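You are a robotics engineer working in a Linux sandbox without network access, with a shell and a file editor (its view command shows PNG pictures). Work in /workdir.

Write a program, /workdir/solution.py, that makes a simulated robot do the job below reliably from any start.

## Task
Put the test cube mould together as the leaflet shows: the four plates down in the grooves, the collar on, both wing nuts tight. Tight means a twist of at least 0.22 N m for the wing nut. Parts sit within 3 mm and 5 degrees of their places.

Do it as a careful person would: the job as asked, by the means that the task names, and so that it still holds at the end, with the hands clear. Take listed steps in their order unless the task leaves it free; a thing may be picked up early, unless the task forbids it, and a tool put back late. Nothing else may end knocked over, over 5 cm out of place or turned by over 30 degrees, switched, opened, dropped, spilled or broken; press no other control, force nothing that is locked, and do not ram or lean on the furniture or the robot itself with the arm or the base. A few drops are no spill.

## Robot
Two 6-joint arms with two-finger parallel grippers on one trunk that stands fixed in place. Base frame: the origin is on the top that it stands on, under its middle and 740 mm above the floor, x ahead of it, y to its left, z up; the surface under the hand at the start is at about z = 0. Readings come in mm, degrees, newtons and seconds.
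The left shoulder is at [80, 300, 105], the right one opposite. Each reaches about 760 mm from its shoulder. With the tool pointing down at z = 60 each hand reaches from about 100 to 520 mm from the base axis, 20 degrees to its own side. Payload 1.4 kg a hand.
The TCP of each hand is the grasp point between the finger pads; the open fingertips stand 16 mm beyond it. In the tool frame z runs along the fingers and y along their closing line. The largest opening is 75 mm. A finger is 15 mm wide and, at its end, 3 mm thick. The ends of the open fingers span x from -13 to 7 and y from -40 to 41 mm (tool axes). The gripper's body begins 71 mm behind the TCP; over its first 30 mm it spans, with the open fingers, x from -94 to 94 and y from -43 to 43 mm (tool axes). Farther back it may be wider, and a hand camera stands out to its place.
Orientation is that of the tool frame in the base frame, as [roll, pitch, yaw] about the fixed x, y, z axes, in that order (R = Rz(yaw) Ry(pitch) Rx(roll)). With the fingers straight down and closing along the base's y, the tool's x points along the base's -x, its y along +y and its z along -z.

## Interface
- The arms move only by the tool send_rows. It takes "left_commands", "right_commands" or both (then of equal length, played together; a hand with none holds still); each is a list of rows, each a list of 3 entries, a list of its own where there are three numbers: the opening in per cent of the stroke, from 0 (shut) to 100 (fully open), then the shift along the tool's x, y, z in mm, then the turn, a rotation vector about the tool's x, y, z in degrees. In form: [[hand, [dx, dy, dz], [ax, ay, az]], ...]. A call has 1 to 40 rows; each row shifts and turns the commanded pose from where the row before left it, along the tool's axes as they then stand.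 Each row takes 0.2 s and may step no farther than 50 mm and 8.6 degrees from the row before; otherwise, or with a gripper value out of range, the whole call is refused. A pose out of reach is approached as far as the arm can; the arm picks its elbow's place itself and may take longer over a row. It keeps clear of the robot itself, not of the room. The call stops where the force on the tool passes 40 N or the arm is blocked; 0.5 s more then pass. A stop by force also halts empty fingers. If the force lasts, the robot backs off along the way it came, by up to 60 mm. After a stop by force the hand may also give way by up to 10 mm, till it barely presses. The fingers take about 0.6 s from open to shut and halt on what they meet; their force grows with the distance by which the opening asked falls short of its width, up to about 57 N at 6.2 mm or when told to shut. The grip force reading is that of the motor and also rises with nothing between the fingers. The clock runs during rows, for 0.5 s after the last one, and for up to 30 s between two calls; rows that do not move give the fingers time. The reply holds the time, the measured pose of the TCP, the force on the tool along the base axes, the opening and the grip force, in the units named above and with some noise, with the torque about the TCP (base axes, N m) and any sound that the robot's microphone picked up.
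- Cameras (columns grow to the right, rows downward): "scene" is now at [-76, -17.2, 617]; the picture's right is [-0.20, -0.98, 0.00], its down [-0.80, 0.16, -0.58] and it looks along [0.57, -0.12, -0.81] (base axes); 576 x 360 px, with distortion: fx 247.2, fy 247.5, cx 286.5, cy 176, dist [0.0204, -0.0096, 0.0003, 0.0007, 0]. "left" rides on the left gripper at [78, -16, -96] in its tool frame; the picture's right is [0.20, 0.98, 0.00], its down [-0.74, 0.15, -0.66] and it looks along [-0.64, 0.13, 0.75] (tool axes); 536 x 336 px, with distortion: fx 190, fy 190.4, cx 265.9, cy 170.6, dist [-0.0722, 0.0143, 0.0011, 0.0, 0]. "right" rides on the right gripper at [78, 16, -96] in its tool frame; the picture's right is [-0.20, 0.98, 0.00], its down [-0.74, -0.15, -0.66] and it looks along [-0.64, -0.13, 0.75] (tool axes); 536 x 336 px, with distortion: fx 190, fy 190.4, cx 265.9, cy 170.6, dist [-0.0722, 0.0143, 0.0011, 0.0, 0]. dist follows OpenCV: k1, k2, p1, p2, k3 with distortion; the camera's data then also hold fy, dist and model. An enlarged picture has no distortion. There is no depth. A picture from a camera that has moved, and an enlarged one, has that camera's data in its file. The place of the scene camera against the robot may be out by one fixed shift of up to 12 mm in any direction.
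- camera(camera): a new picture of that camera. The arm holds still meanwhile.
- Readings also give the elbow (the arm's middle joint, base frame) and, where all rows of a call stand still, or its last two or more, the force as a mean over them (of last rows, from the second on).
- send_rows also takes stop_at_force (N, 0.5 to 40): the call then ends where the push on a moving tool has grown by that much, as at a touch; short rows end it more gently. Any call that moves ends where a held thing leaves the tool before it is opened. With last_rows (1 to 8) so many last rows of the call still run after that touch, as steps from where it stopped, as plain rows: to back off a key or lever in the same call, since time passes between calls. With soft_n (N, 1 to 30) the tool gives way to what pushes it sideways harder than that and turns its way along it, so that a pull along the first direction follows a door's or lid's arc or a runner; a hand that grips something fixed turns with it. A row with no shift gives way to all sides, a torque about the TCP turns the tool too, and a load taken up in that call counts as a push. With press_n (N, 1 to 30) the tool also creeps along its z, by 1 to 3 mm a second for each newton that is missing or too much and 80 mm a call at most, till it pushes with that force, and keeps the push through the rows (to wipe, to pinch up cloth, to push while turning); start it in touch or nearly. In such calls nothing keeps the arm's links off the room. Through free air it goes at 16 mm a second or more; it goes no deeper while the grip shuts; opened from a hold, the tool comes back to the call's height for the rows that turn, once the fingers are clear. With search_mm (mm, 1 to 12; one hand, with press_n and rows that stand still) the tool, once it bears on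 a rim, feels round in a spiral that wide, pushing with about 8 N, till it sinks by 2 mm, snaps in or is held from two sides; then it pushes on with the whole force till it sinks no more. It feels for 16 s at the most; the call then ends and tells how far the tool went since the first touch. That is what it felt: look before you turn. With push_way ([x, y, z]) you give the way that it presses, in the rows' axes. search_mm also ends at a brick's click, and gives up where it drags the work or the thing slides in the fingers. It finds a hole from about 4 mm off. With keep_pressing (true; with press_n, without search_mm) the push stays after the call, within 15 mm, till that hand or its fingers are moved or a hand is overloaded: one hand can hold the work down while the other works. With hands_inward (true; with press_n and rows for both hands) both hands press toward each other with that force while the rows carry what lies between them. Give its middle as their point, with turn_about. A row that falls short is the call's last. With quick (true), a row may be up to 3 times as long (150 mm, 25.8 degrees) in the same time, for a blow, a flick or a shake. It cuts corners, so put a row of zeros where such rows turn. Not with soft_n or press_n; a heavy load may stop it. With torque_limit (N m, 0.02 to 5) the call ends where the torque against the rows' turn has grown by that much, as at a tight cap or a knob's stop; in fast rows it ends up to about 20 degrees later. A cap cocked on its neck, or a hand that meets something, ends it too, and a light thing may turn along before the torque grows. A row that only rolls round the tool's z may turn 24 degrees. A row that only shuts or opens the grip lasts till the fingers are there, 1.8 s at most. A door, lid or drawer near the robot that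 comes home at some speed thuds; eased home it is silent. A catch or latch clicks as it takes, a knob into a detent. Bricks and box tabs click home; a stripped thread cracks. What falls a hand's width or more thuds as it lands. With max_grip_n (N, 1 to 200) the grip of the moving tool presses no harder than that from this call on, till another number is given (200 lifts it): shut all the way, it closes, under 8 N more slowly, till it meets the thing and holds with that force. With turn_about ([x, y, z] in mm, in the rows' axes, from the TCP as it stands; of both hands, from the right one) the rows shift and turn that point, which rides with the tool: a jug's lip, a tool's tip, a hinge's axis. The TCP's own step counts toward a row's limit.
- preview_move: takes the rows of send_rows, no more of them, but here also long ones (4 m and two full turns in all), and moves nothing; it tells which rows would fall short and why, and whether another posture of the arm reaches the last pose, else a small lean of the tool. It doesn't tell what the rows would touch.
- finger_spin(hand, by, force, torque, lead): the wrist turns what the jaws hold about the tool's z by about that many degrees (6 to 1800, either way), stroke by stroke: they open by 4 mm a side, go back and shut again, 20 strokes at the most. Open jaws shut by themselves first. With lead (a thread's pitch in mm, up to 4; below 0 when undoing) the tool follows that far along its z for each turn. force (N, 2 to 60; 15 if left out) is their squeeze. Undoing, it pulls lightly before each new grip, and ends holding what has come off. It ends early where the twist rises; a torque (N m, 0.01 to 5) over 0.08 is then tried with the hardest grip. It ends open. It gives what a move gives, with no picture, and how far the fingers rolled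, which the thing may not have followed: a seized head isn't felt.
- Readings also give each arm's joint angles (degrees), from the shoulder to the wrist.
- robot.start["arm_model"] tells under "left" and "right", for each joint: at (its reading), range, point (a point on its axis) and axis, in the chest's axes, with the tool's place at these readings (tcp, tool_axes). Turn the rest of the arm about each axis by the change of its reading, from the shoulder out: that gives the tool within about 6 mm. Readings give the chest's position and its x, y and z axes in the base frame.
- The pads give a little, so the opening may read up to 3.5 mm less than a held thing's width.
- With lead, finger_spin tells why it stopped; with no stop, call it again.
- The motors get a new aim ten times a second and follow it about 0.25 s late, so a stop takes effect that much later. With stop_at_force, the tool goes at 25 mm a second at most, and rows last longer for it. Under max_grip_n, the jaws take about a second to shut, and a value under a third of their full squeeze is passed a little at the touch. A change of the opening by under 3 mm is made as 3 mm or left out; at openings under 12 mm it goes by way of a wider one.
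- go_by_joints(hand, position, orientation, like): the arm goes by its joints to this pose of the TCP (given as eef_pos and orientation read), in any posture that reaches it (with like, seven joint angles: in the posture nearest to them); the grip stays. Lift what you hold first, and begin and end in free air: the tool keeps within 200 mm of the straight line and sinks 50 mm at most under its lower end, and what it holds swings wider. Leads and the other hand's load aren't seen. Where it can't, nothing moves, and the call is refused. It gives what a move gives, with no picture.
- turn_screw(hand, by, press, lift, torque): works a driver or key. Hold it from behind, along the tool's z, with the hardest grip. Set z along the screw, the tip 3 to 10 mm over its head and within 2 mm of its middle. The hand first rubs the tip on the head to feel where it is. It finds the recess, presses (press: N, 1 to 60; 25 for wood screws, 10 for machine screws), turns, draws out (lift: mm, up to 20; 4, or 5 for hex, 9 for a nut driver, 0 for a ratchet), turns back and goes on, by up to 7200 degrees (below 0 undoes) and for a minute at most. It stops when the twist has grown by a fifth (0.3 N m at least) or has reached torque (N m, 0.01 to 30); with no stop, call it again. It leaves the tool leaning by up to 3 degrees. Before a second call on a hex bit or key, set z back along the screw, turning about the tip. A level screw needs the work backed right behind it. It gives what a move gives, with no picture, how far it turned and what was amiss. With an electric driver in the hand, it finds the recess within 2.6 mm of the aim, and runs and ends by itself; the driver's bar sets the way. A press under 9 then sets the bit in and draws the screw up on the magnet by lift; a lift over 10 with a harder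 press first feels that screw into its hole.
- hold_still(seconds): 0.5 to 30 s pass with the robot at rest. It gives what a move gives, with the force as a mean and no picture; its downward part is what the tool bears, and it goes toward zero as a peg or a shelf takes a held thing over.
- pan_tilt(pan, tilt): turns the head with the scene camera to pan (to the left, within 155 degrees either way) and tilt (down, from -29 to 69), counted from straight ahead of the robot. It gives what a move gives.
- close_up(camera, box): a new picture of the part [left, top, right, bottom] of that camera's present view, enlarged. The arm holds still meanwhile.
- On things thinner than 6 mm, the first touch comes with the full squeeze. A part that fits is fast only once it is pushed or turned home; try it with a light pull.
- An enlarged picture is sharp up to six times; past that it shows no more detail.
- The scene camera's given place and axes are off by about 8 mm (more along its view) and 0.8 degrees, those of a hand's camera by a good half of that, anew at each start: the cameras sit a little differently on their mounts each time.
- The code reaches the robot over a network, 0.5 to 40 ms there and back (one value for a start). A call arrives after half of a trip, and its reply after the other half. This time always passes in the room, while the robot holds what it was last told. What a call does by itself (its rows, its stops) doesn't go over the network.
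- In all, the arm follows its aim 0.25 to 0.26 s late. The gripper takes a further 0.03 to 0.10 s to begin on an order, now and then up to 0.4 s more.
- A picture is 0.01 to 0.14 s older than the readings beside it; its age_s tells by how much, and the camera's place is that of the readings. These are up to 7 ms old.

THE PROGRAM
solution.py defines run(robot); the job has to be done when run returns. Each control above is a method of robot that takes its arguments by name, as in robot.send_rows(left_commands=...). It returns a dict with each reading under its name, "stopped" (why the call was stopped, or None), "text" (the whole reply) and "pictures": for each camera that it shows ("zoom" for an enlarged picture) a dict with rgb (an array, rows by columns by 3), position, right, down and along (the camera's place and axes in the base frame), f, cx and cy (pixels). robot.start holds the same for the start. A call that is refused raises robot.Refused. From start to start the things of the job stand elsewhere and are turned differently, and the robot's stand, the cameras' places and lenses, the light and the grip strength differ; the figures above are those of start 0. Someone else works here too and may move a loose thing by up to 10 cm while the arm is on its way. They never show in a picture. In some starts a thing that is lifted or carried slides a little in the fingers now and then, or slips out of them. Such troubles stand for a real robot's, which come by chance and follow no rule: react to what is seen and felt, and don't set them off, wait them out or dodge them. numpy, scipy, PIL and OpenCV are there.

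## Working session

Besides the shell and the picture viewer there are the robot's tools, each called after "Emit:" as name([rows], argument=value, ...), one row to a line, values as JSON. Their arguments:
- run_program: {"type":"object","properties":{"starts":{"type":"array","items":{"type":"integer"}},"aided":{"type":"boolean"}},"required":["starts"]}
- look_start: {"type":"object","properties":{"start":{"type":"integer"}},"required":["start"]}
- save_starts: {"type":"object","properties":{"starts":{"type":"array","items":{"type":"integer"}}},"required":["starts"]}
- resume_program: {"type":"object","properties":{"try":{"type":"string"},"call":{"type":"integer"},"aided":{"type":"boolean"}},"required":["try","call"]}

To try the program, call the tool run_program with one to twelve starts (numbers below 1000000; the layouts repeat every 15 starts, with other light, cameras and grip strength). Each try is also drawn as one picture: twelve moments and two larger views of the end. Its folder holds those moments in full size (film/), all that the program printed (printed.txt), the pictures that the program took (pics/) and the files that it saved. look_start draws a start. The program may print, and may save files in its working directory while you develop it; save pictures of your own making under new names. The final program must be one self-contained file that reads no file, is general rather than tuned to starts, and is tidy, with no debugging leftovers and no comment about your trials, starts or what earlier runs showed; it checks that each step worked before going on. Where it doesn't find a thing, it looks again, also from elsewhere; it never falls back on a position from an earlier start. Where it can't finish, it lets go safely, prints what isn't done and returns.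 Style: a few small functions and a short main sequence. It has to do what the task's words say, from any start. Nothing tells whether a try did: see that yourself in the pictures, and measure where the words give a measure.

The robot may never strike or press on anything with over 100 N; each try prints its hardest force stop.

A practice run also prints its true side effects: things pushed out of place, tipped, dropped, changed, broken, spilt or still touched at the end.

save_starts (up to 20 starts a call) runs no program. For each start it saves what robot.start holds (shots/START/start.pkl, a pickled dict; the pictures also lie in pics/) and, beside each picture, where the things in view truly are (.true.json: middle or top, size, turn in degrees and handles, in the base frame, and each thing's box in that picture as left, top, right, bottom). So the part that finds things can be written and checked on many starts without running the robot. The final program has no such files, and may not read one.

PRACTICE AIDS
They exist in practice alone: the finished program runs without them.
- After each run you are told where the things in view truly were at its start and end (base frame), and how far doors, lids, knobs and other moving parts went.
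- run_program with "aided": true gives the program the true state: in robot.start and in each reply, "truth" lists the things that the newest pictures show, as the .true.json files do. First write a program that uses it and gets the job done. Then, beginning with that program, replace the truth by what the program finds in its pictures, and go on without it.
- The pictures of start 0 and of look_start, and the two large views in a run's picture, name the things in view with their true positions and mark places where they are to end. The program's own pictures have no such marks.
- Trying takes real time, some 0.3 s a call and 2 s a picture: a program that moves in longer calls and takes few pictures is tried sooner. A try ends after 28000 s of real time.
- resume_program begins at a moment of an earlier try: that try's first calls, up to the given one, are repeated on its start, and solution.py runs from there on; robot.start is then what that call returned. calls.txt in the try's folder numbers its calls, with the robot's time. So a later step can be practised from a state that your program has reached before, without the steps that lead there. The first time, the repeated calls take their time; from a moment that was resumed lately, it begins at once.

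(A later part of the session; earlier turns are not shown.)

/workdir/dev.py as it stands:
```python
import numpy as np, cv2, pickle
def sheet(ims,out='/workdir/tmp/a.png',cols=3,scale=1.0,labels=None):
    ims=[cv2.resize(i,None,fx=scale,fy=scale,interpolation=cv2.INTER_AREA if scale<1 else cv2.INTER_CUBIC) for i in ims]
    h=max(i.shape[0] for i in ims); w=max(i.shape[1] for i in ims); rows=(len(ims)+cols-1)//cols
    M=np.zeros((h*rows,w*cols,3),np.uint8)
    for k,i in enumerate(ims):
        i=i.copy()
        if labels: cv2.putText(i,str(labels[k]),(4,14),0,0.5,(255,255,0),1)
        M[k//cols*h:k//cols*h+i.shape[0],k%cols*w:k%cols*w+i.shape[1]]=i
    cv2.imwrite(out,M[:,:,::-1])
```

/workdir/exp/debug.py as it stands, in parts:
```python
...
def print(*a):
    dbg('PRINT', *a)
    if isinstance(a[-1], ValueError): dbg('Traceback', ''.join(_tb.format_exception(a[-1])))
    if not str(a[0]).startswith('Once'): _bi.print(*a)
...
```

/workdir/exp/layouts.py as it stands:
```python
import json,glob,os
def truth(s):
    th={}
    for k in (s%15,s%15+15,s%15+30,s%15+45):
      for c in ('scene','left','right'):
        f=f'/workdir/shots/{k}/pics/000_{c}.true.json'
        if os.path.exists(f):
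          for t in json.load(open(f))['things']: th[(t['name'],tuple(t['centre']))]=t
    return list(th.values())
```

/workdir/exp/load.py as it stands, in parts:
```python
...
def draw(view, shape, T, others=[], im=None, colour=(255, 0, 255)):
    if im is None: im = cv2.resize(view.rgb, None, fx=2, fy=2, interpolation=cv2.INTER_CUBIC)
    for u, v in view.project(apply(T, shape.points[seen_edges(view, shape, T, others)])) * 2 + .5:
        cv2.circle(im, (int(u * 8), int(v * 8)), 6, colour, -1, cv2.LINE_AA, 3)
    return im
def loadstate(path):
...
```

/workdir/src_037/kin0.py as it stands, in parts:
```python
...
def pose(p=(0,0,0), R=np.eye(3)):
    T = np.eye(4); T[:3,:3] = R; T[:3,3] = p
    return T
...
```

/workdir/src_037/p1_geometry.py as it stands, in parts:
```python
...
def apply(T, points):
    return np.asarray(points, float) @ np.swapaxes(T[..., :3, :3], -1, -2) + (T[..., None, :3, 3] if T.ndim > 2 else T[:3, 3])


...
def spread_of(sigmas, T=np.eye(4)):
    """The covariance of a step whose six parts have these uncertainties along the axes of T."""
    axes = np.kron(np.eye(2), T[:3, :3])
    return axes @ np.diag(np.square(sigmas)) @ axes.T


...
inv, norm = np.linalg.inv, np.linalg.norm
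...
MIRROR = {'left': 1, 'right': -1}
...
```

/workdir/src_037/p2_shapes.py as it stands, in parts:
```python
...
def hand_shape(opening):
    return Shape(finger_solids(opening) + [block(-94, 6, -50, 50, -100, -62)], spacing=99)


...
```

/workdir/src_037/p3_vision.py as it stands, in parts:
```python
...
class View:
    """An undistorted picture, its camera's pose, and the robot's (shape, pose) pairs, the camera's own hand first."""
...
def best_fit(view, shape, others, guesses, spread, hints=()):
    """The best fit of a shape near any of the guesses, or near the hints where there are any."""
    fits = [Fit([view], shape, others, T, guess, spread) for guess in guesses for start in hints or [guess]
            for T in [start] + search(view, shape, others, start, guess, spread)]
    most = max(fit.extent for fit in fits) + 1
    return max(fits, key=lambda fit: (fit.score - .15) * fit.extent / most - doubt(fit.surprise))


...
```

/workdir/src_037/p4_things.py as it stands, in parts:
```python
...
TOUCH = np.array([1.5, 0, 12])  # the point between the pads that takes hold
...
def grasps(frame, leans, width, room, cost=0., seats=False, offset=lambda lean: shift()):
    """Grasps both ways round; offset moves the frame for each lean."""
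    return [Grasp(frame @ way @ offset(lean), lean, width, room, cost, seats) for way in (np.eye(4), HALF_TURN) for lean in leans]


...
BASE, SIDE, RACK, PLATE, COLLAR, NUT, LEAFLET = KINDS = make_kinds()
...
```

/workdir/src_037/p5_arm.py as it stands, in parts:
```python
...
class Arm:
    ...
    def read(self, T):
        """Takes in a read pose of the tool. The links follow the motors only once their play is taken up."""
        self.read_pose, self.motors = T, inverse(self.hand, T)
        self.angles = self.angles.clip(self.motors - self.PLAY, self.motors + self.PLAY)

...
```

View /workdir/tmp/a.png

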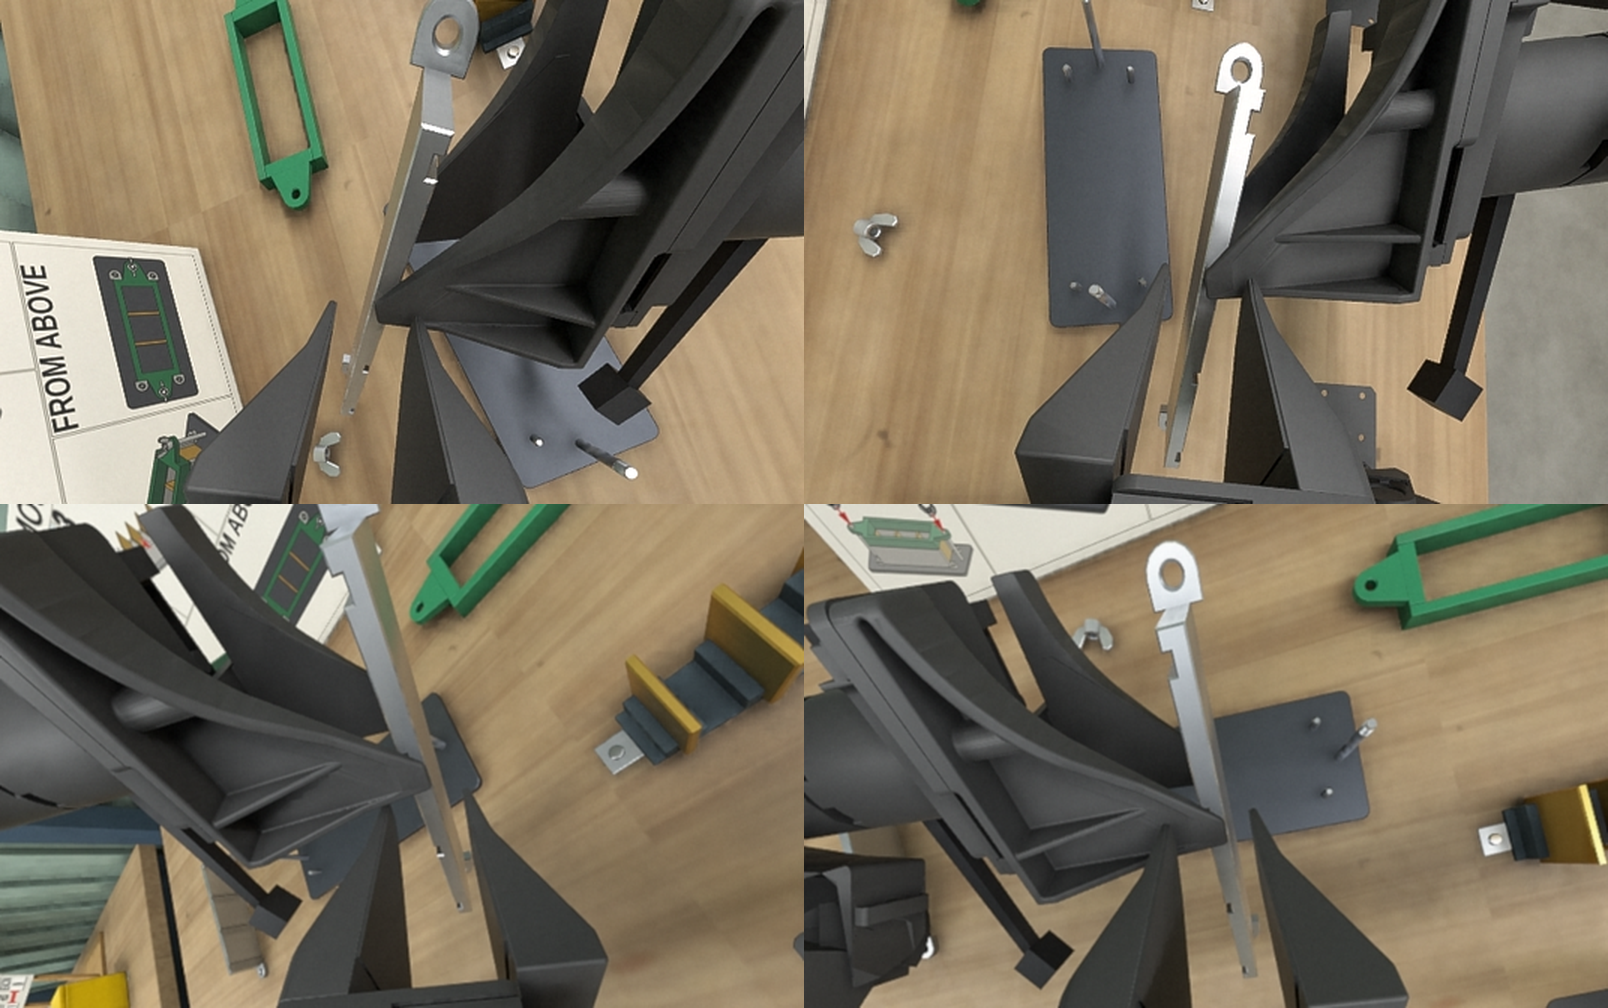

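```bash
cd /workdir && awk 'NR>1{printf "%s:%s%.1f ", $1,substr($4,1,1),$2-p} {p=$2}' runs/037_start120/calls.txt | tr ' ' '\n' | awk -F: '$1>=154 && $1<=225 || $1>=294' | tr '\n' ' '; echo; grep -h VERDICT runs/03[12468]_*/dbg.txt | awk '{for(i=1;i<=NF;i++) if($i=="merit") print $(i+1),$(i+3)}' | sort -n | tr '\n' ';'; echo; grep -l "hand_over" runs/0[23]*/dbg.txt; python3 - <<'EOF'
exec(open('exp/load.py').read())
import json
# where the giver holds the side, from its own pictures
def mount(hand):
    s=MIRROR[hand]; R=np.c_[(.2*s,.98,0),(-.74,.15*s,-.66),(-.64,.13*s,.75)]
    return pose((78,-16*s,-96),Rotation.from_matrix(R).as_matrix())
b=loadstate('038_start120/states/0060_side2.pkl') if glob.glob('runs/038_start120/states/0060_side2.pkl') else loadstate('038_start120/states/*_side2.pkl')
ims=[]
for p,h in ((182,1),(186,1),(202,1),(219,1),(238,1),(251,1),(336,0),(339,0),(360,0)):
    arm=b.arms[h]; j=json.load(open(f'runs/037_start120/pics/{p:03d}_zoom.json')); j['rgb']=cv2.imread(f'runs/037_start120/pics/{p:03d}_zoom.png')[...,::-1].copy()
    eye=pose(arm.mount_error)@arm.mount
    v=View(j,eye,[(hand_shape(49),np.eye(4))])
    gs=[inv(g.T) for g in SIDE.grasps[12:]]
    fits=[best_fit(v,SIDE.shape,[],[g],spread_of((6,1,3,2,6,2))) for g in gs]
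    k=np.argsort([-f.score for f in fits])[:2]
    print(p,[(int(i)+12,round(fits[i].score,2),round(fits[i].extent),apply(inv(fits[i].T),TOUCH).round(1),inv(fits[i].T)[:3,2].round(2)) for i in k])
    ims.append(draw(v,SIDE.shape,fits[k[0]].T))
sheet(ims,'tmp/a.png',3,.5)
EOF
```

```text
154:s11.3 155:s6.1 156:c0.0 157:s1.9 158:s5.7 159:c0.0 160:s2.2 161:s1.3 162:s1.1 163:s2.1 164:s1.1 165:s2.4 166:g2.5 167:s8.5 168:s0.7 169:s7.3 170:c0.1 171:s1.9 172:s7.0 173:c0.0 174:s3.8 175:c0.0 176:s1.8 177:s1.1 178:s1.1 179:s2.2 180:s1.1 181:s2.4 182:s7.3 183:g0.9 184:s8.5 185:s3.6 186:c0.0 187:s2.1 188:s8.5 189:s4.9 190:c0.0 191:s2.7 192:c0.0 193:s1.8 194:s1.3 195:s1.1 196:s2.4 197:s1.1 198:s2.3 199:s10.5 200:s5.9 201:s8.6 202:s3.9 203:c0.0 204:s1.9 205:s10.5 206:s8.8 207:s5.1 208:c0.0 209:c0.4 210:s11.1 211:s8.6 212:s8.5 213:s4.7 214:c0.0 215:s6.4 216:c0.0 217:s9.8 218:c0.0 219:g3.6 220:s7.1 221:c0.0 222:s8.9 223:s1.5 224:s2.4 225:s3.5 294:s11.2 295:s4.1 296:c0.0 297:s2.7 298:s12.0 299:s8.5 300:s8.5 301:c0.0 302:c0.5 303:s2.2 304:s1.3 305:s1.3 306:s2.0 307:s1.1 308:s2.3 309:s8.1 310:g2.7 311:s8.5 312:s7.7 313:s6.1 314:c0.1 315:s2.2 316:s8.6 317:s8.1 318:c0.0 319:s2.7 320:c0.0 321:s1.8 322:s1.4 323:s1.3 324:s2.2 325:s1.2 326:s2.3 327:g1.1 328:s8.6 329:s8.5 
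-0.01 0.25;-0.00 0.26;0.00 0.00;0.00 0.00;0.00 0.00;0.01 0.27;0.02 0.20;0.04 0.67;0.05 0.24;0.06 0.20;0.06 0.25;0.06 0.34;0.07 0.41;0.08 0.27;0.08 0.39;0.09 0.18;0.10 0.39;0.10 0.84;0.11 0.31;0.12 0.26;0.13 0.18;0.13 0.37;0.13 0.45;0.14 0.38;0.14 0.56;0.16 0.66;0.18 0.49;0.19 0.34;0.22 0.18;0.23 0.22;0.23 0.49;0.23 0.90;0.24 0.85;0.27 0.40;0.35 0.68;0.35 0.78;0.40 0.62;0.41 0.56;0.43 0.59;0.51 0.61;0.53 0.69;0.55 0.61;0.56 0.71;0.57 0.58;0.59 0.73;0.61 0.67;0.62 0.66;0.63 0.70;0.64 0.63;0.64 0.67;0.65 0.64;0.65 0.65;0.65 0.70;0.66 0.69;0.69 0.70;0.70 0.70;0.72 0.62;0.72 0.64;0.75 0.65;0.75 0.65;0.76 0.63;0.76 0.66;0.76 0.70;0.77 0.67;0.79 0.67;0.80 0.61;0.80 0.64;0.80 0.65;0.81 0.67;0.82 0.65;0.82 0.66;0.82 0.69;0.83 0.60;0.83 0.62;0.83 0.63;0.83 0.64;0.83 0.65;0.83 0.66;0.84 0.59;0.84 0.64;0.84 0.65;0.84 0.70;0.85 0.64;0.85 0.65;0.86 0.62;0.86 0.65;0.86 0.68;0.87 0.64;0.87 0.67;0.88 0.64;0.88 0.65;0.89 0.64;0.89 0.66;0.89 0.66;0.89 0.67;0.89 0.67;0.90 0.66;0.90 0.66;0.90 0.66;0.90 0.66;0.90 0.67;0.90 0.67;0.90 0.71;0.91 0.62;0.91 0.63;0.91 0.64;0.91 0.65;0.91 0.67;0.91 0.68;0.91 0.69;0.92 0.58;0.92 0.61;0.92 0.63;0.92 0.68;0.92 0.68;0.92 0.70;0.92 0.70;0.93 0.62;0.93 0.63;0.93 0.64;0.93 0.67;0.93 0.70;0.94 0.64;0.94 0.65;0.94 0.65;0.94 0.65;0.94 0.67;0.94 0.67;0.94 0.70;0.95 0.63;0.95 0.63;0.95 0.64;0.95 0.67;0.95 0.68;0.95 0.71;0.96 0.71;0.97 0.63;0.97 0.67;0.97 0.68;0.97 0.71;0.97 0.73;0.98 0.67;0.98 0.68;0.99 0.64;0.99 0.68;0.99 0.69;0.99 0.70;1.00 0.66;1.00 0.68;1.00 0.69;1.00 0.69;1.00 0.73;1.01 0.65;1.01 0.67;1.01 0.67;1.02 0.67;1.02 0.67;1.02 0.68;1.02 0.69;1.02 0.71;1.03 0.60;1.03 0.78;1.04 0.62;1.04 0.68;1.04 0.68;1.04 0.69;1.04 0.74;1.06 0.66;1.06 0.67;1.06 0.71;1.06 0.72;1.07 0.69;1.08 0.69;1.08 0.71;1.09 0.84;1.10 0.70;1.10 0.77;1.11 0.69;1.11 0.72;1.11 0.75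;1.12 0.86;1.12 0.87;1.14 0.87;1.15 0.60;1.19 0.88;1.21 0.86;1.21 0.86;1.22 0.88;1.23 0.88;1.25 0.88;1.26 0.87;1.29 0.88;1.30 0.89;1.31 0.89;1.33 0.89;1.39 0.80;
runs/028_start31/dbg.txt
runs/028_start34/dbg.txt
runs/028_start39/dbg.txt
runs/031_start41/dbg.txt
runs/031_start48/dbg.txt
runs/031_start68/dbg.txt
runs/034_start113/dbg.txt
runs/034_start88/dbg.txt
runs/036_start82/dbg.txt
182 [(22, np.float64(0.76), 39, array([-5.9, -1.5, 24.6]), array([0.35, 0.94, 0.04])), (32, np.float64(0.76), 58, array([22. , -3.7, 25.5]), array([-0.34,  0.94, -0.  ]))]
186 [(15, np.float64(0.76), 134, array([-22.5,   3.1,  25.5]), array([ 0.33, -0.94, -0.  ])), (16, np.float64(0.76), 134, array([-22.5,   3. ,  25.5]), array([ 0.33, -0.94, -0.01]))]
202 [(15, np.float64(0.77), 135, array([-23.8,   2.8,  25.8]), array([ 0.3 , -0.95, -0.  ])), (17, np.float64(0.77), 135, array([-23.8,   2.9,  25.8]), array([ 0.31, -0.95, -0.  ]))]
219 [(17, np.float64(0.78), 125, array([-28.4,   0.4,  24.7]), array([-0.21, -0.98,  0.  ])), (16, np.float64(0.78), 124, array([-28.5,   0.4,  24.7]), array([-0.21, -0.98,  0.  ]))]
238 [(16, np.float64(0.73), 136, array([-28.4,   0.4,  24.9]), array([-0.21, -0.98,  0.  ])), (15, np.float64(0.73), 136, array([-28.4,   0.4,  24.9]), array([-0.21, -0.98,  0.  ]))]
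251 [(31, np.float64(0.73), 53, array([28.3, -0.6, 25. ]), array([ 0.21,  0.98, -0.  ])), (30, np.float64(0.72), 53, array([27. , -1. , 25.1]), array([0.22, 0.98, 0.  ]))]
336 [(24, np.float64(0.82), 134, array([20.2,  1.1, 25.2]), array([-0.01, -1.  ,  0.  ])), (25, np.float64(0.82), 134, array([20.2,  1.1, 25.1]), array([-0.01, -1.  ,  0.  ]))]
339 [(26, np.float64(0.79), 135, array([19.8,  1.7, 25.6]), array([-0.02, -1.  ,  0.  ])), (25, np.float64(0.79), 135, array([20. ,  1.4, 25.4]), array([-0.02, -1.  , -0.  ]))]
360 [(24, np.float64(0.81), 133, array([20.2,  1.6, 25.5]), array([-0.04, -1.  , -0.  ])), (26, np.float64(0.81), 133, array([20.1,  1.7, 25.6]), array([-0.05, -1.  , -0.  ]))]
```

View /workdir/tmp/a.png

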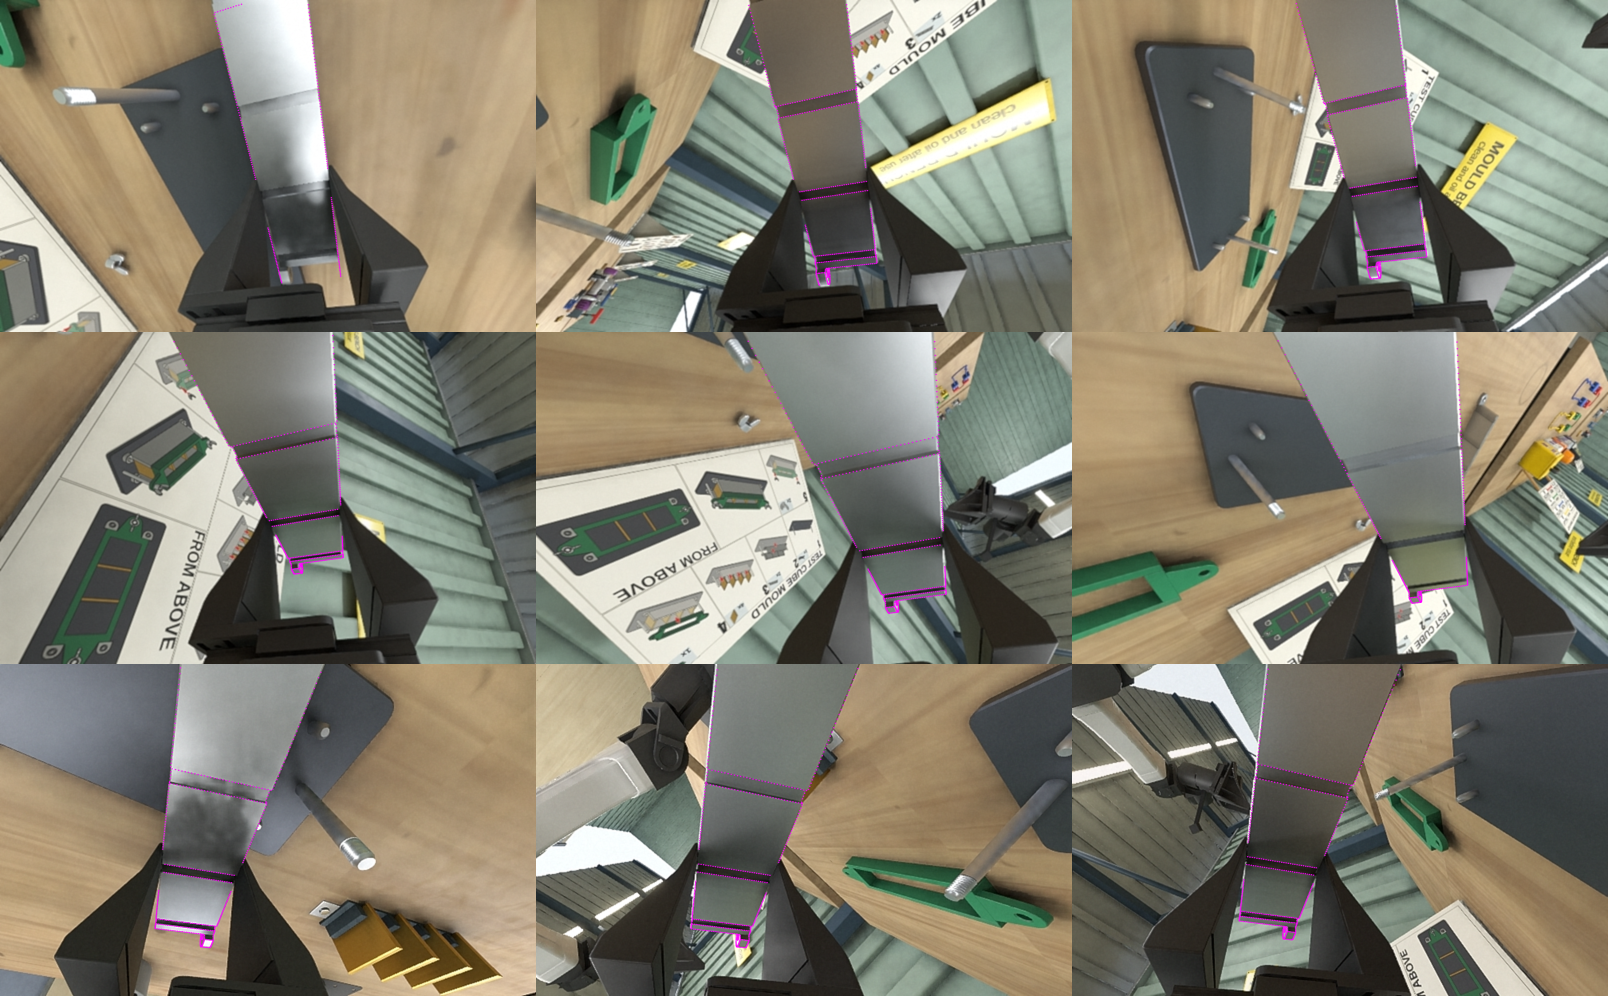

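```bash
cd /workdir && ls && wc -l src/* && cat build.sh
```

```text
build.sh
dev.py
exp
fits.sh
mont.py
over.sh
pics
runs
shots
show.sh
solution.py
src
src_025
src_028
src_031
src_032
src_033
src_034
src_036
src_037
start0
tmp
    45 src/kin0.py
   163 src/p1_geometry.py
   160 src/p2_shapes.py
   381 src/p3_vision.py
   176 src/p4_things.py
   203 src/p5_arm.py
   143 src/p6_space.py
   321 src/p7_bench.py
   543 src/p8_handling.py
   108 src/p9_task.py
   155 src/shape0.py
  2398 total
#!/bin/bash
# build.sh            -> final solution; build.sh dbg [extra files appended after the debug layer]
cd /workdir
if [ "$1" = dbg ]; then shift; cat src/p[1-9]_*.py exp/debug.py "$@" > solution.py; else cat src/p[1-9]_*.py > solution.py; fi
python3 -c "import ast;ast.parse(open('/workdir/solution.py').read())" && wc -l solution.py
```

```bash
cd /workdir && cat src/p5_arm.py
```

```text
# ---------------------------------------------------------------- one arm

def camera_pose(picture):
    return pose(picture['position'], Rotation.from_matrix(np.c_[picture['right'], picture['down'], picture['along']]).as_matrix())


class Arm:
    """An arm with its gripper and camera. Postures and poses are the true ones, unless they are called read."""
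    # The calibration: offsets of the six joints, sag of shoulder and elbow, tilt of the camera,
    # height of the stand, and further offsets of the joints that hold only near the present posture.
    LOCAL = np.array([.1, .1, .14, .17, .17, .17])
    UNCERTAINTY = np.r_[[2.5] * 6, .5, .5, .5, .5, .5, 2, LOCAL]
    FRICTION = np.array([.05, .2, .05, .3, .4, .5])  # how far each motor trails its aim
    PLAY = np.array([.16, .07, .03, .07, .12, .07])  # how far each link trails its motor

    def __init__(self, robot, hand):
        self.robot, self.hand, self.calibration, self.angles = robot, hand, np.zeros(18), np.zeros(6)
        self.take(robot.start)
        self.lens = robot.start['pictures'][hand]
        self.mount, self.mount_error = inv(self.read_pose) @ camera_pose(self.lens), np.zeros(3)
        self.aim, self.in_step, self.opening = self.read_pose, False, 75
        self.bias, self.friction, self.way = np.zeros(6), self.FRICTION.copy(), np.zeros(6)
        self.held = self.grasp = self.hold = None  # the thing in the fingers, how it was taken, and its pose in the tool frame
        self.slipped = None  # the thing that has just left them

    def take(self, reply):
        position, orientation, self.joints, self.width, self.force = (
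            reply[f'{self.hand}_{name}'] for name in ('eef_pos', 'orientation', 'joint angles', 'grip_width', 'ft_force'))
        self.read(pose(position, Rotation.from_euler('xyz', orientation, degrees=True).as_matrix()))
        self.stopped = reply.get('stopped')

    def read(self, T):
        """Takes in a read pose of the tool. The links follow the motors only once their play is taken up."""
        self.read_pose, self.motors = T, inverse(self.hand, T)
        self.angles = self.angles.clip(self.motors - self.PLAY, self.motors + self.PLAY)

    def adjust(self, step):
        self.calibration += step

    def offsets(self, q, change=0):
        c = self.calibration + change
        upper, fore = np.sin(np.radians([q[..., 1], q[..., 1] + q[..., 2] - 14]))
        return c[:6] + c[12:] + np.multiply.outer(c[6] * (upper + .7 * fore), np.eye(6)[1]) + np.multiply.outer(c[7] * fore, np.eye(6)[2])

    def posture(self, change=0):
        return self.angles + self.offsets(self.angles, change)

    def frames(self, q=None, change=0):
        return links(self.hand, self.posture(change) if q is None else q, (self.calibration + change)[11])

    def tool(self, q=None, change=0):
        return self.frames(q, change)[-1]

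    def eye(self, change=0, q=None):
        tilt = pose(TOUCH) @ turn(*(self.calibration + change)[8:11]) @ pose(-TOUCH)
        return self.tool(q, change) @ tilt @ pose(self.mount_error) @ self.mount

    def solve(self, T):
        return inverse(self.hand, shift(z=-self.calibration[11]) @ T)

    def slack(self, q):
        """How far the postures are from the nearest joint limit or the stretched elbow; negative beyond."""
        read = q - self.offsets(q)
        return np.nan_to_num(np.minimum(np.minimum(read - LOW, HIGH - read).min(-1), (read[..., 2] - 28) / 3), nan=-99)

    def shapes(self):
        frames = self.frames()
        return [(hand_shape(round(self.width)), frames[6]), (UPPER_ARM, frames[1]), (FOREARM, frames[2])]

    def send(self, aims, rest=2, **options):
        """Sends read poses as rows, then some rows of rest. Tells whether they all ran."""
        rows, last = [], self.aim
        for aim in list(aims) + list(aims[-1:] or [last]) * rest:
            move = difference(aim, last, last[:3, 3])
            shares = np.linspace(0, 1, int(max(norm(move[:3]) / 48, norm(move[3:]) / 8.4)) + 2)[1:]
            for via in [nudge(last, share * move, last[:3, 3]) for share in shares]:
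                step, last = inv(last) @ via, via
                rows.append((via, [self.opening / .75, step[:3, 3].tolist(), rotvec(step).tolist()]))
        for k in range(0, len(rows), 40):
            vias, commands = zip(*rows[k:k + 40])
            reply = self.robot.send_rows(**{self.hand + '_commands': list(commands)}, **options)
            self.take(reply)
            fell_short = 'out of reach' in reply['text']
            self.aim = self.read_pose if self.stopped or fell_short else vias[-1]
            self.in_step &= not fell_short
            if self.held and (self.width < self.grasp.width / 2 or 'left the tool' in str(self.stopped)):
                self.slipped, self.held = self.held, None
                raise Trouble(f'the {self.slipped.kind.name} slipped out of the fingers')
            if fell_short and len(aims):
                raise Trouble(f'the {self.hand} arm fell short of its aim')
            if self.stopped:
                return False
        return True

    def get_in_step(self):
        """Makes the commanded pose, which the rows count from, a known one."""
        T = self.read_pose
        position, orientation = T[:3, 3].tolist(), Rotation.from_matrix(T[:3, :3]).as_euler('xyz', degrees=True).tolist()
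        with suppress(self.robot.Refused):  # as it is close to the robot's body; it is tried again before the next swing
            self.take(self.robot.go_by_joints(hand=self.hand, position=position, orientation=orientation, like=self.joints))
            self.aim, self.bias, self.in_step = T, np.zeros(6), True

    def follow(self, postures, **options):
        """Goes through the postures, leading each joint by its friction and play."""
        last, aims = self.posture(), []
        for q in postures:
            moves = np.abs(q - last) > .03 + .25 * self.FRICTION
            way = np.where(moves, np.sign(q - last), self.way)
            self.angles = np.where(way == self.way, self.angles, last - self.offsets(last))
            self.way, last = way, np.where(moves, q, last)
            aim = q - self.offsets(q) + self.bias + way * (self.friction + self.PLAY)
            aims.append(forward(self.hand, np.clip(aim, LOW + .2, HIGH - .2)))
        return self.send(aims, **options)

    def learn_lead(self, start, goal):
        """Takes what a move through free air fell short into the lead of the joints."""
        miss, aim = np.clip(goal - self.posture(), -2, 2), inverse(self.hand, self.aim)
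        miss[np.where(miss > 0, HIGH - aim, aim - LOW) < .3] = 0
        self.bias += miss * np.where(np.abs(miss) > .5, .8, .5)
        self.in_step &= np.abs(self.bias).max() < 3
        if np.abs(goal - start).max() < 5:
            self.friction = np.clip(self.friction + .2 * miss.clip(-.4, .4) * self.way, 0, 1)

    def swing(self, corners):
        """Goes by straight joint moves from posture to posture."""
        if not self.in_step:
            self.get_in_step()
        start, postures = self.posture(), []
        for a, b in zip([start] + corners, corners):
            T = forward(self.hand, np.linspace(a, b, 11))
            count = max(norm(np.diff(T[:, :3, 3], axis=0), axis=1).sum() / 30, np.abs(b - a).sum() / 6)
            postures += list(np.linspace(a, b, int(count) + 2)[1:]) + [b]
        if not self.follow(postures):
            raise Trouble(f'the {self.hand} arm was stopped on its way')
        self.learn_lead(start, corners[-1])
        self.angles = (self.angles + self.motors) / 2  # the links run on a little

    def line(self, T, step=6, **options):
        """Moves the tool straight to a pose, by so many mm or degrees a row. Tells whether it got there unstopped."""
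        start = self.tool()
        touch = apply(start, TOUCH)
        move = difference(T, start, touch)
        shares = np.linspace(0, 1, int(max(norm(move[:3]), norm(move[3:])) / step) + 2)[1:]
        postures = self.solve(np.array([nudge(start, share * move, touch) for share in shares]))
        if self.slack(postures[-1]) < -1 or np.isnan(postures).any():
            raise Trouble(f'the {self.hand} arm cannot reach that far')
        return self.follow(postures, **options)

    def withdraw(self, T):
        """Moves the tool toward a pose, as nearly as the joints allow."""
        start = self.tool()
        postures = self.solve(np.array([pose(share * (T - start)[:3, 3]) @ start for share in np.linspace(0, 1, 7)]))
        self.follow(postures[~np.isnan(postures).any(1)])

    def miss(self, T):
        return difference(T, self.tool(), apply(T, TOUCH))

    def settle(self, T, within=.6, tries=5):
        """Brings the tool exactly to a pose in free air."""
        for _ in range(tries):
            start, miss = self.posture(), self.miss(T)
            if norm(miss[:3]) < within and norm(miss[3:]) < within / 2:
                break
            if not self.line(T, stop_at_force=25) if norm(miss[:3]) > 8 else not self.line(T):
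                raise Trouble(f'the {self.hand} hand met something')
            self.learn_lead(start, self.solve(T))

    def grip(self, opening):
        self.opening = opening
        self.send([], 3)

    def picture(self, points=None, margin=0):
        """A picture of the points with a margin in mm around them, or of all that the camera sees."""
        size = np.array(self.lens['rgb'].shape[1::-1])
        box = np.r_[0, 0, size]
        if points is not None:
            X = apply(inv(self.eye()), points)
            rays = X[:, :2] / np.maximum(X[:, 2:], 1)
            squared = np.minimum((rays**2).sum(1, keepdims=True), 3)
            k1, k2 = self.lens['dist'][:2]
            pixels = rays * (1 + k1 * squared + k2 * squared**2) * self.lens['f'] + (self.lens['cx'], self.lens['cy'])
            pixels, per_mm = pixels.clip(0, size), self.lens['f'] / max(X[:, 2].mean(), 50)
            half = (np.ptp(pixels, axis=0) / 2 + margin * per_mm) / size
            half = np.clip(max(*half, per_mm / 6), 1 / 12, .5) * size
            centre = np.clip((pixels.min(0) + pixels.max(0)) / 2, half, size - half)
            box = np.r_[centre - half, centre + half]
        return self.robot.close_up(camera=self.hand, box=[int(round(b)) for b in box])['pictures']['zoom']

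    def view(self, own, points=None, margin=0):
        picture = self.picture(points, margin)
        self.read(camera_pose(picture) @ inv(self.mount))
        return View(picture, self.eye(), own)

    def find_fingers(self):
        """Measures where the camera sits against the open fingers."""
        jaws = Shape([s for k, s in enumerate(finger_solids(self.width)) if k % 3 < 2], spacing=1)
        view = View(self.picture(apply(self.tool(), jaws.corners[jaws.corners[:, 2] > -20]), 8), self.mount)
        fit = best_fit(view, jaws, [], [np.eye(4)], spread_of((6, 6, 6, .2, .2, .2)))
        if fit.score > .2:
            self.mount_error = -fit.drift[:3]
        return fit.score > .2
```

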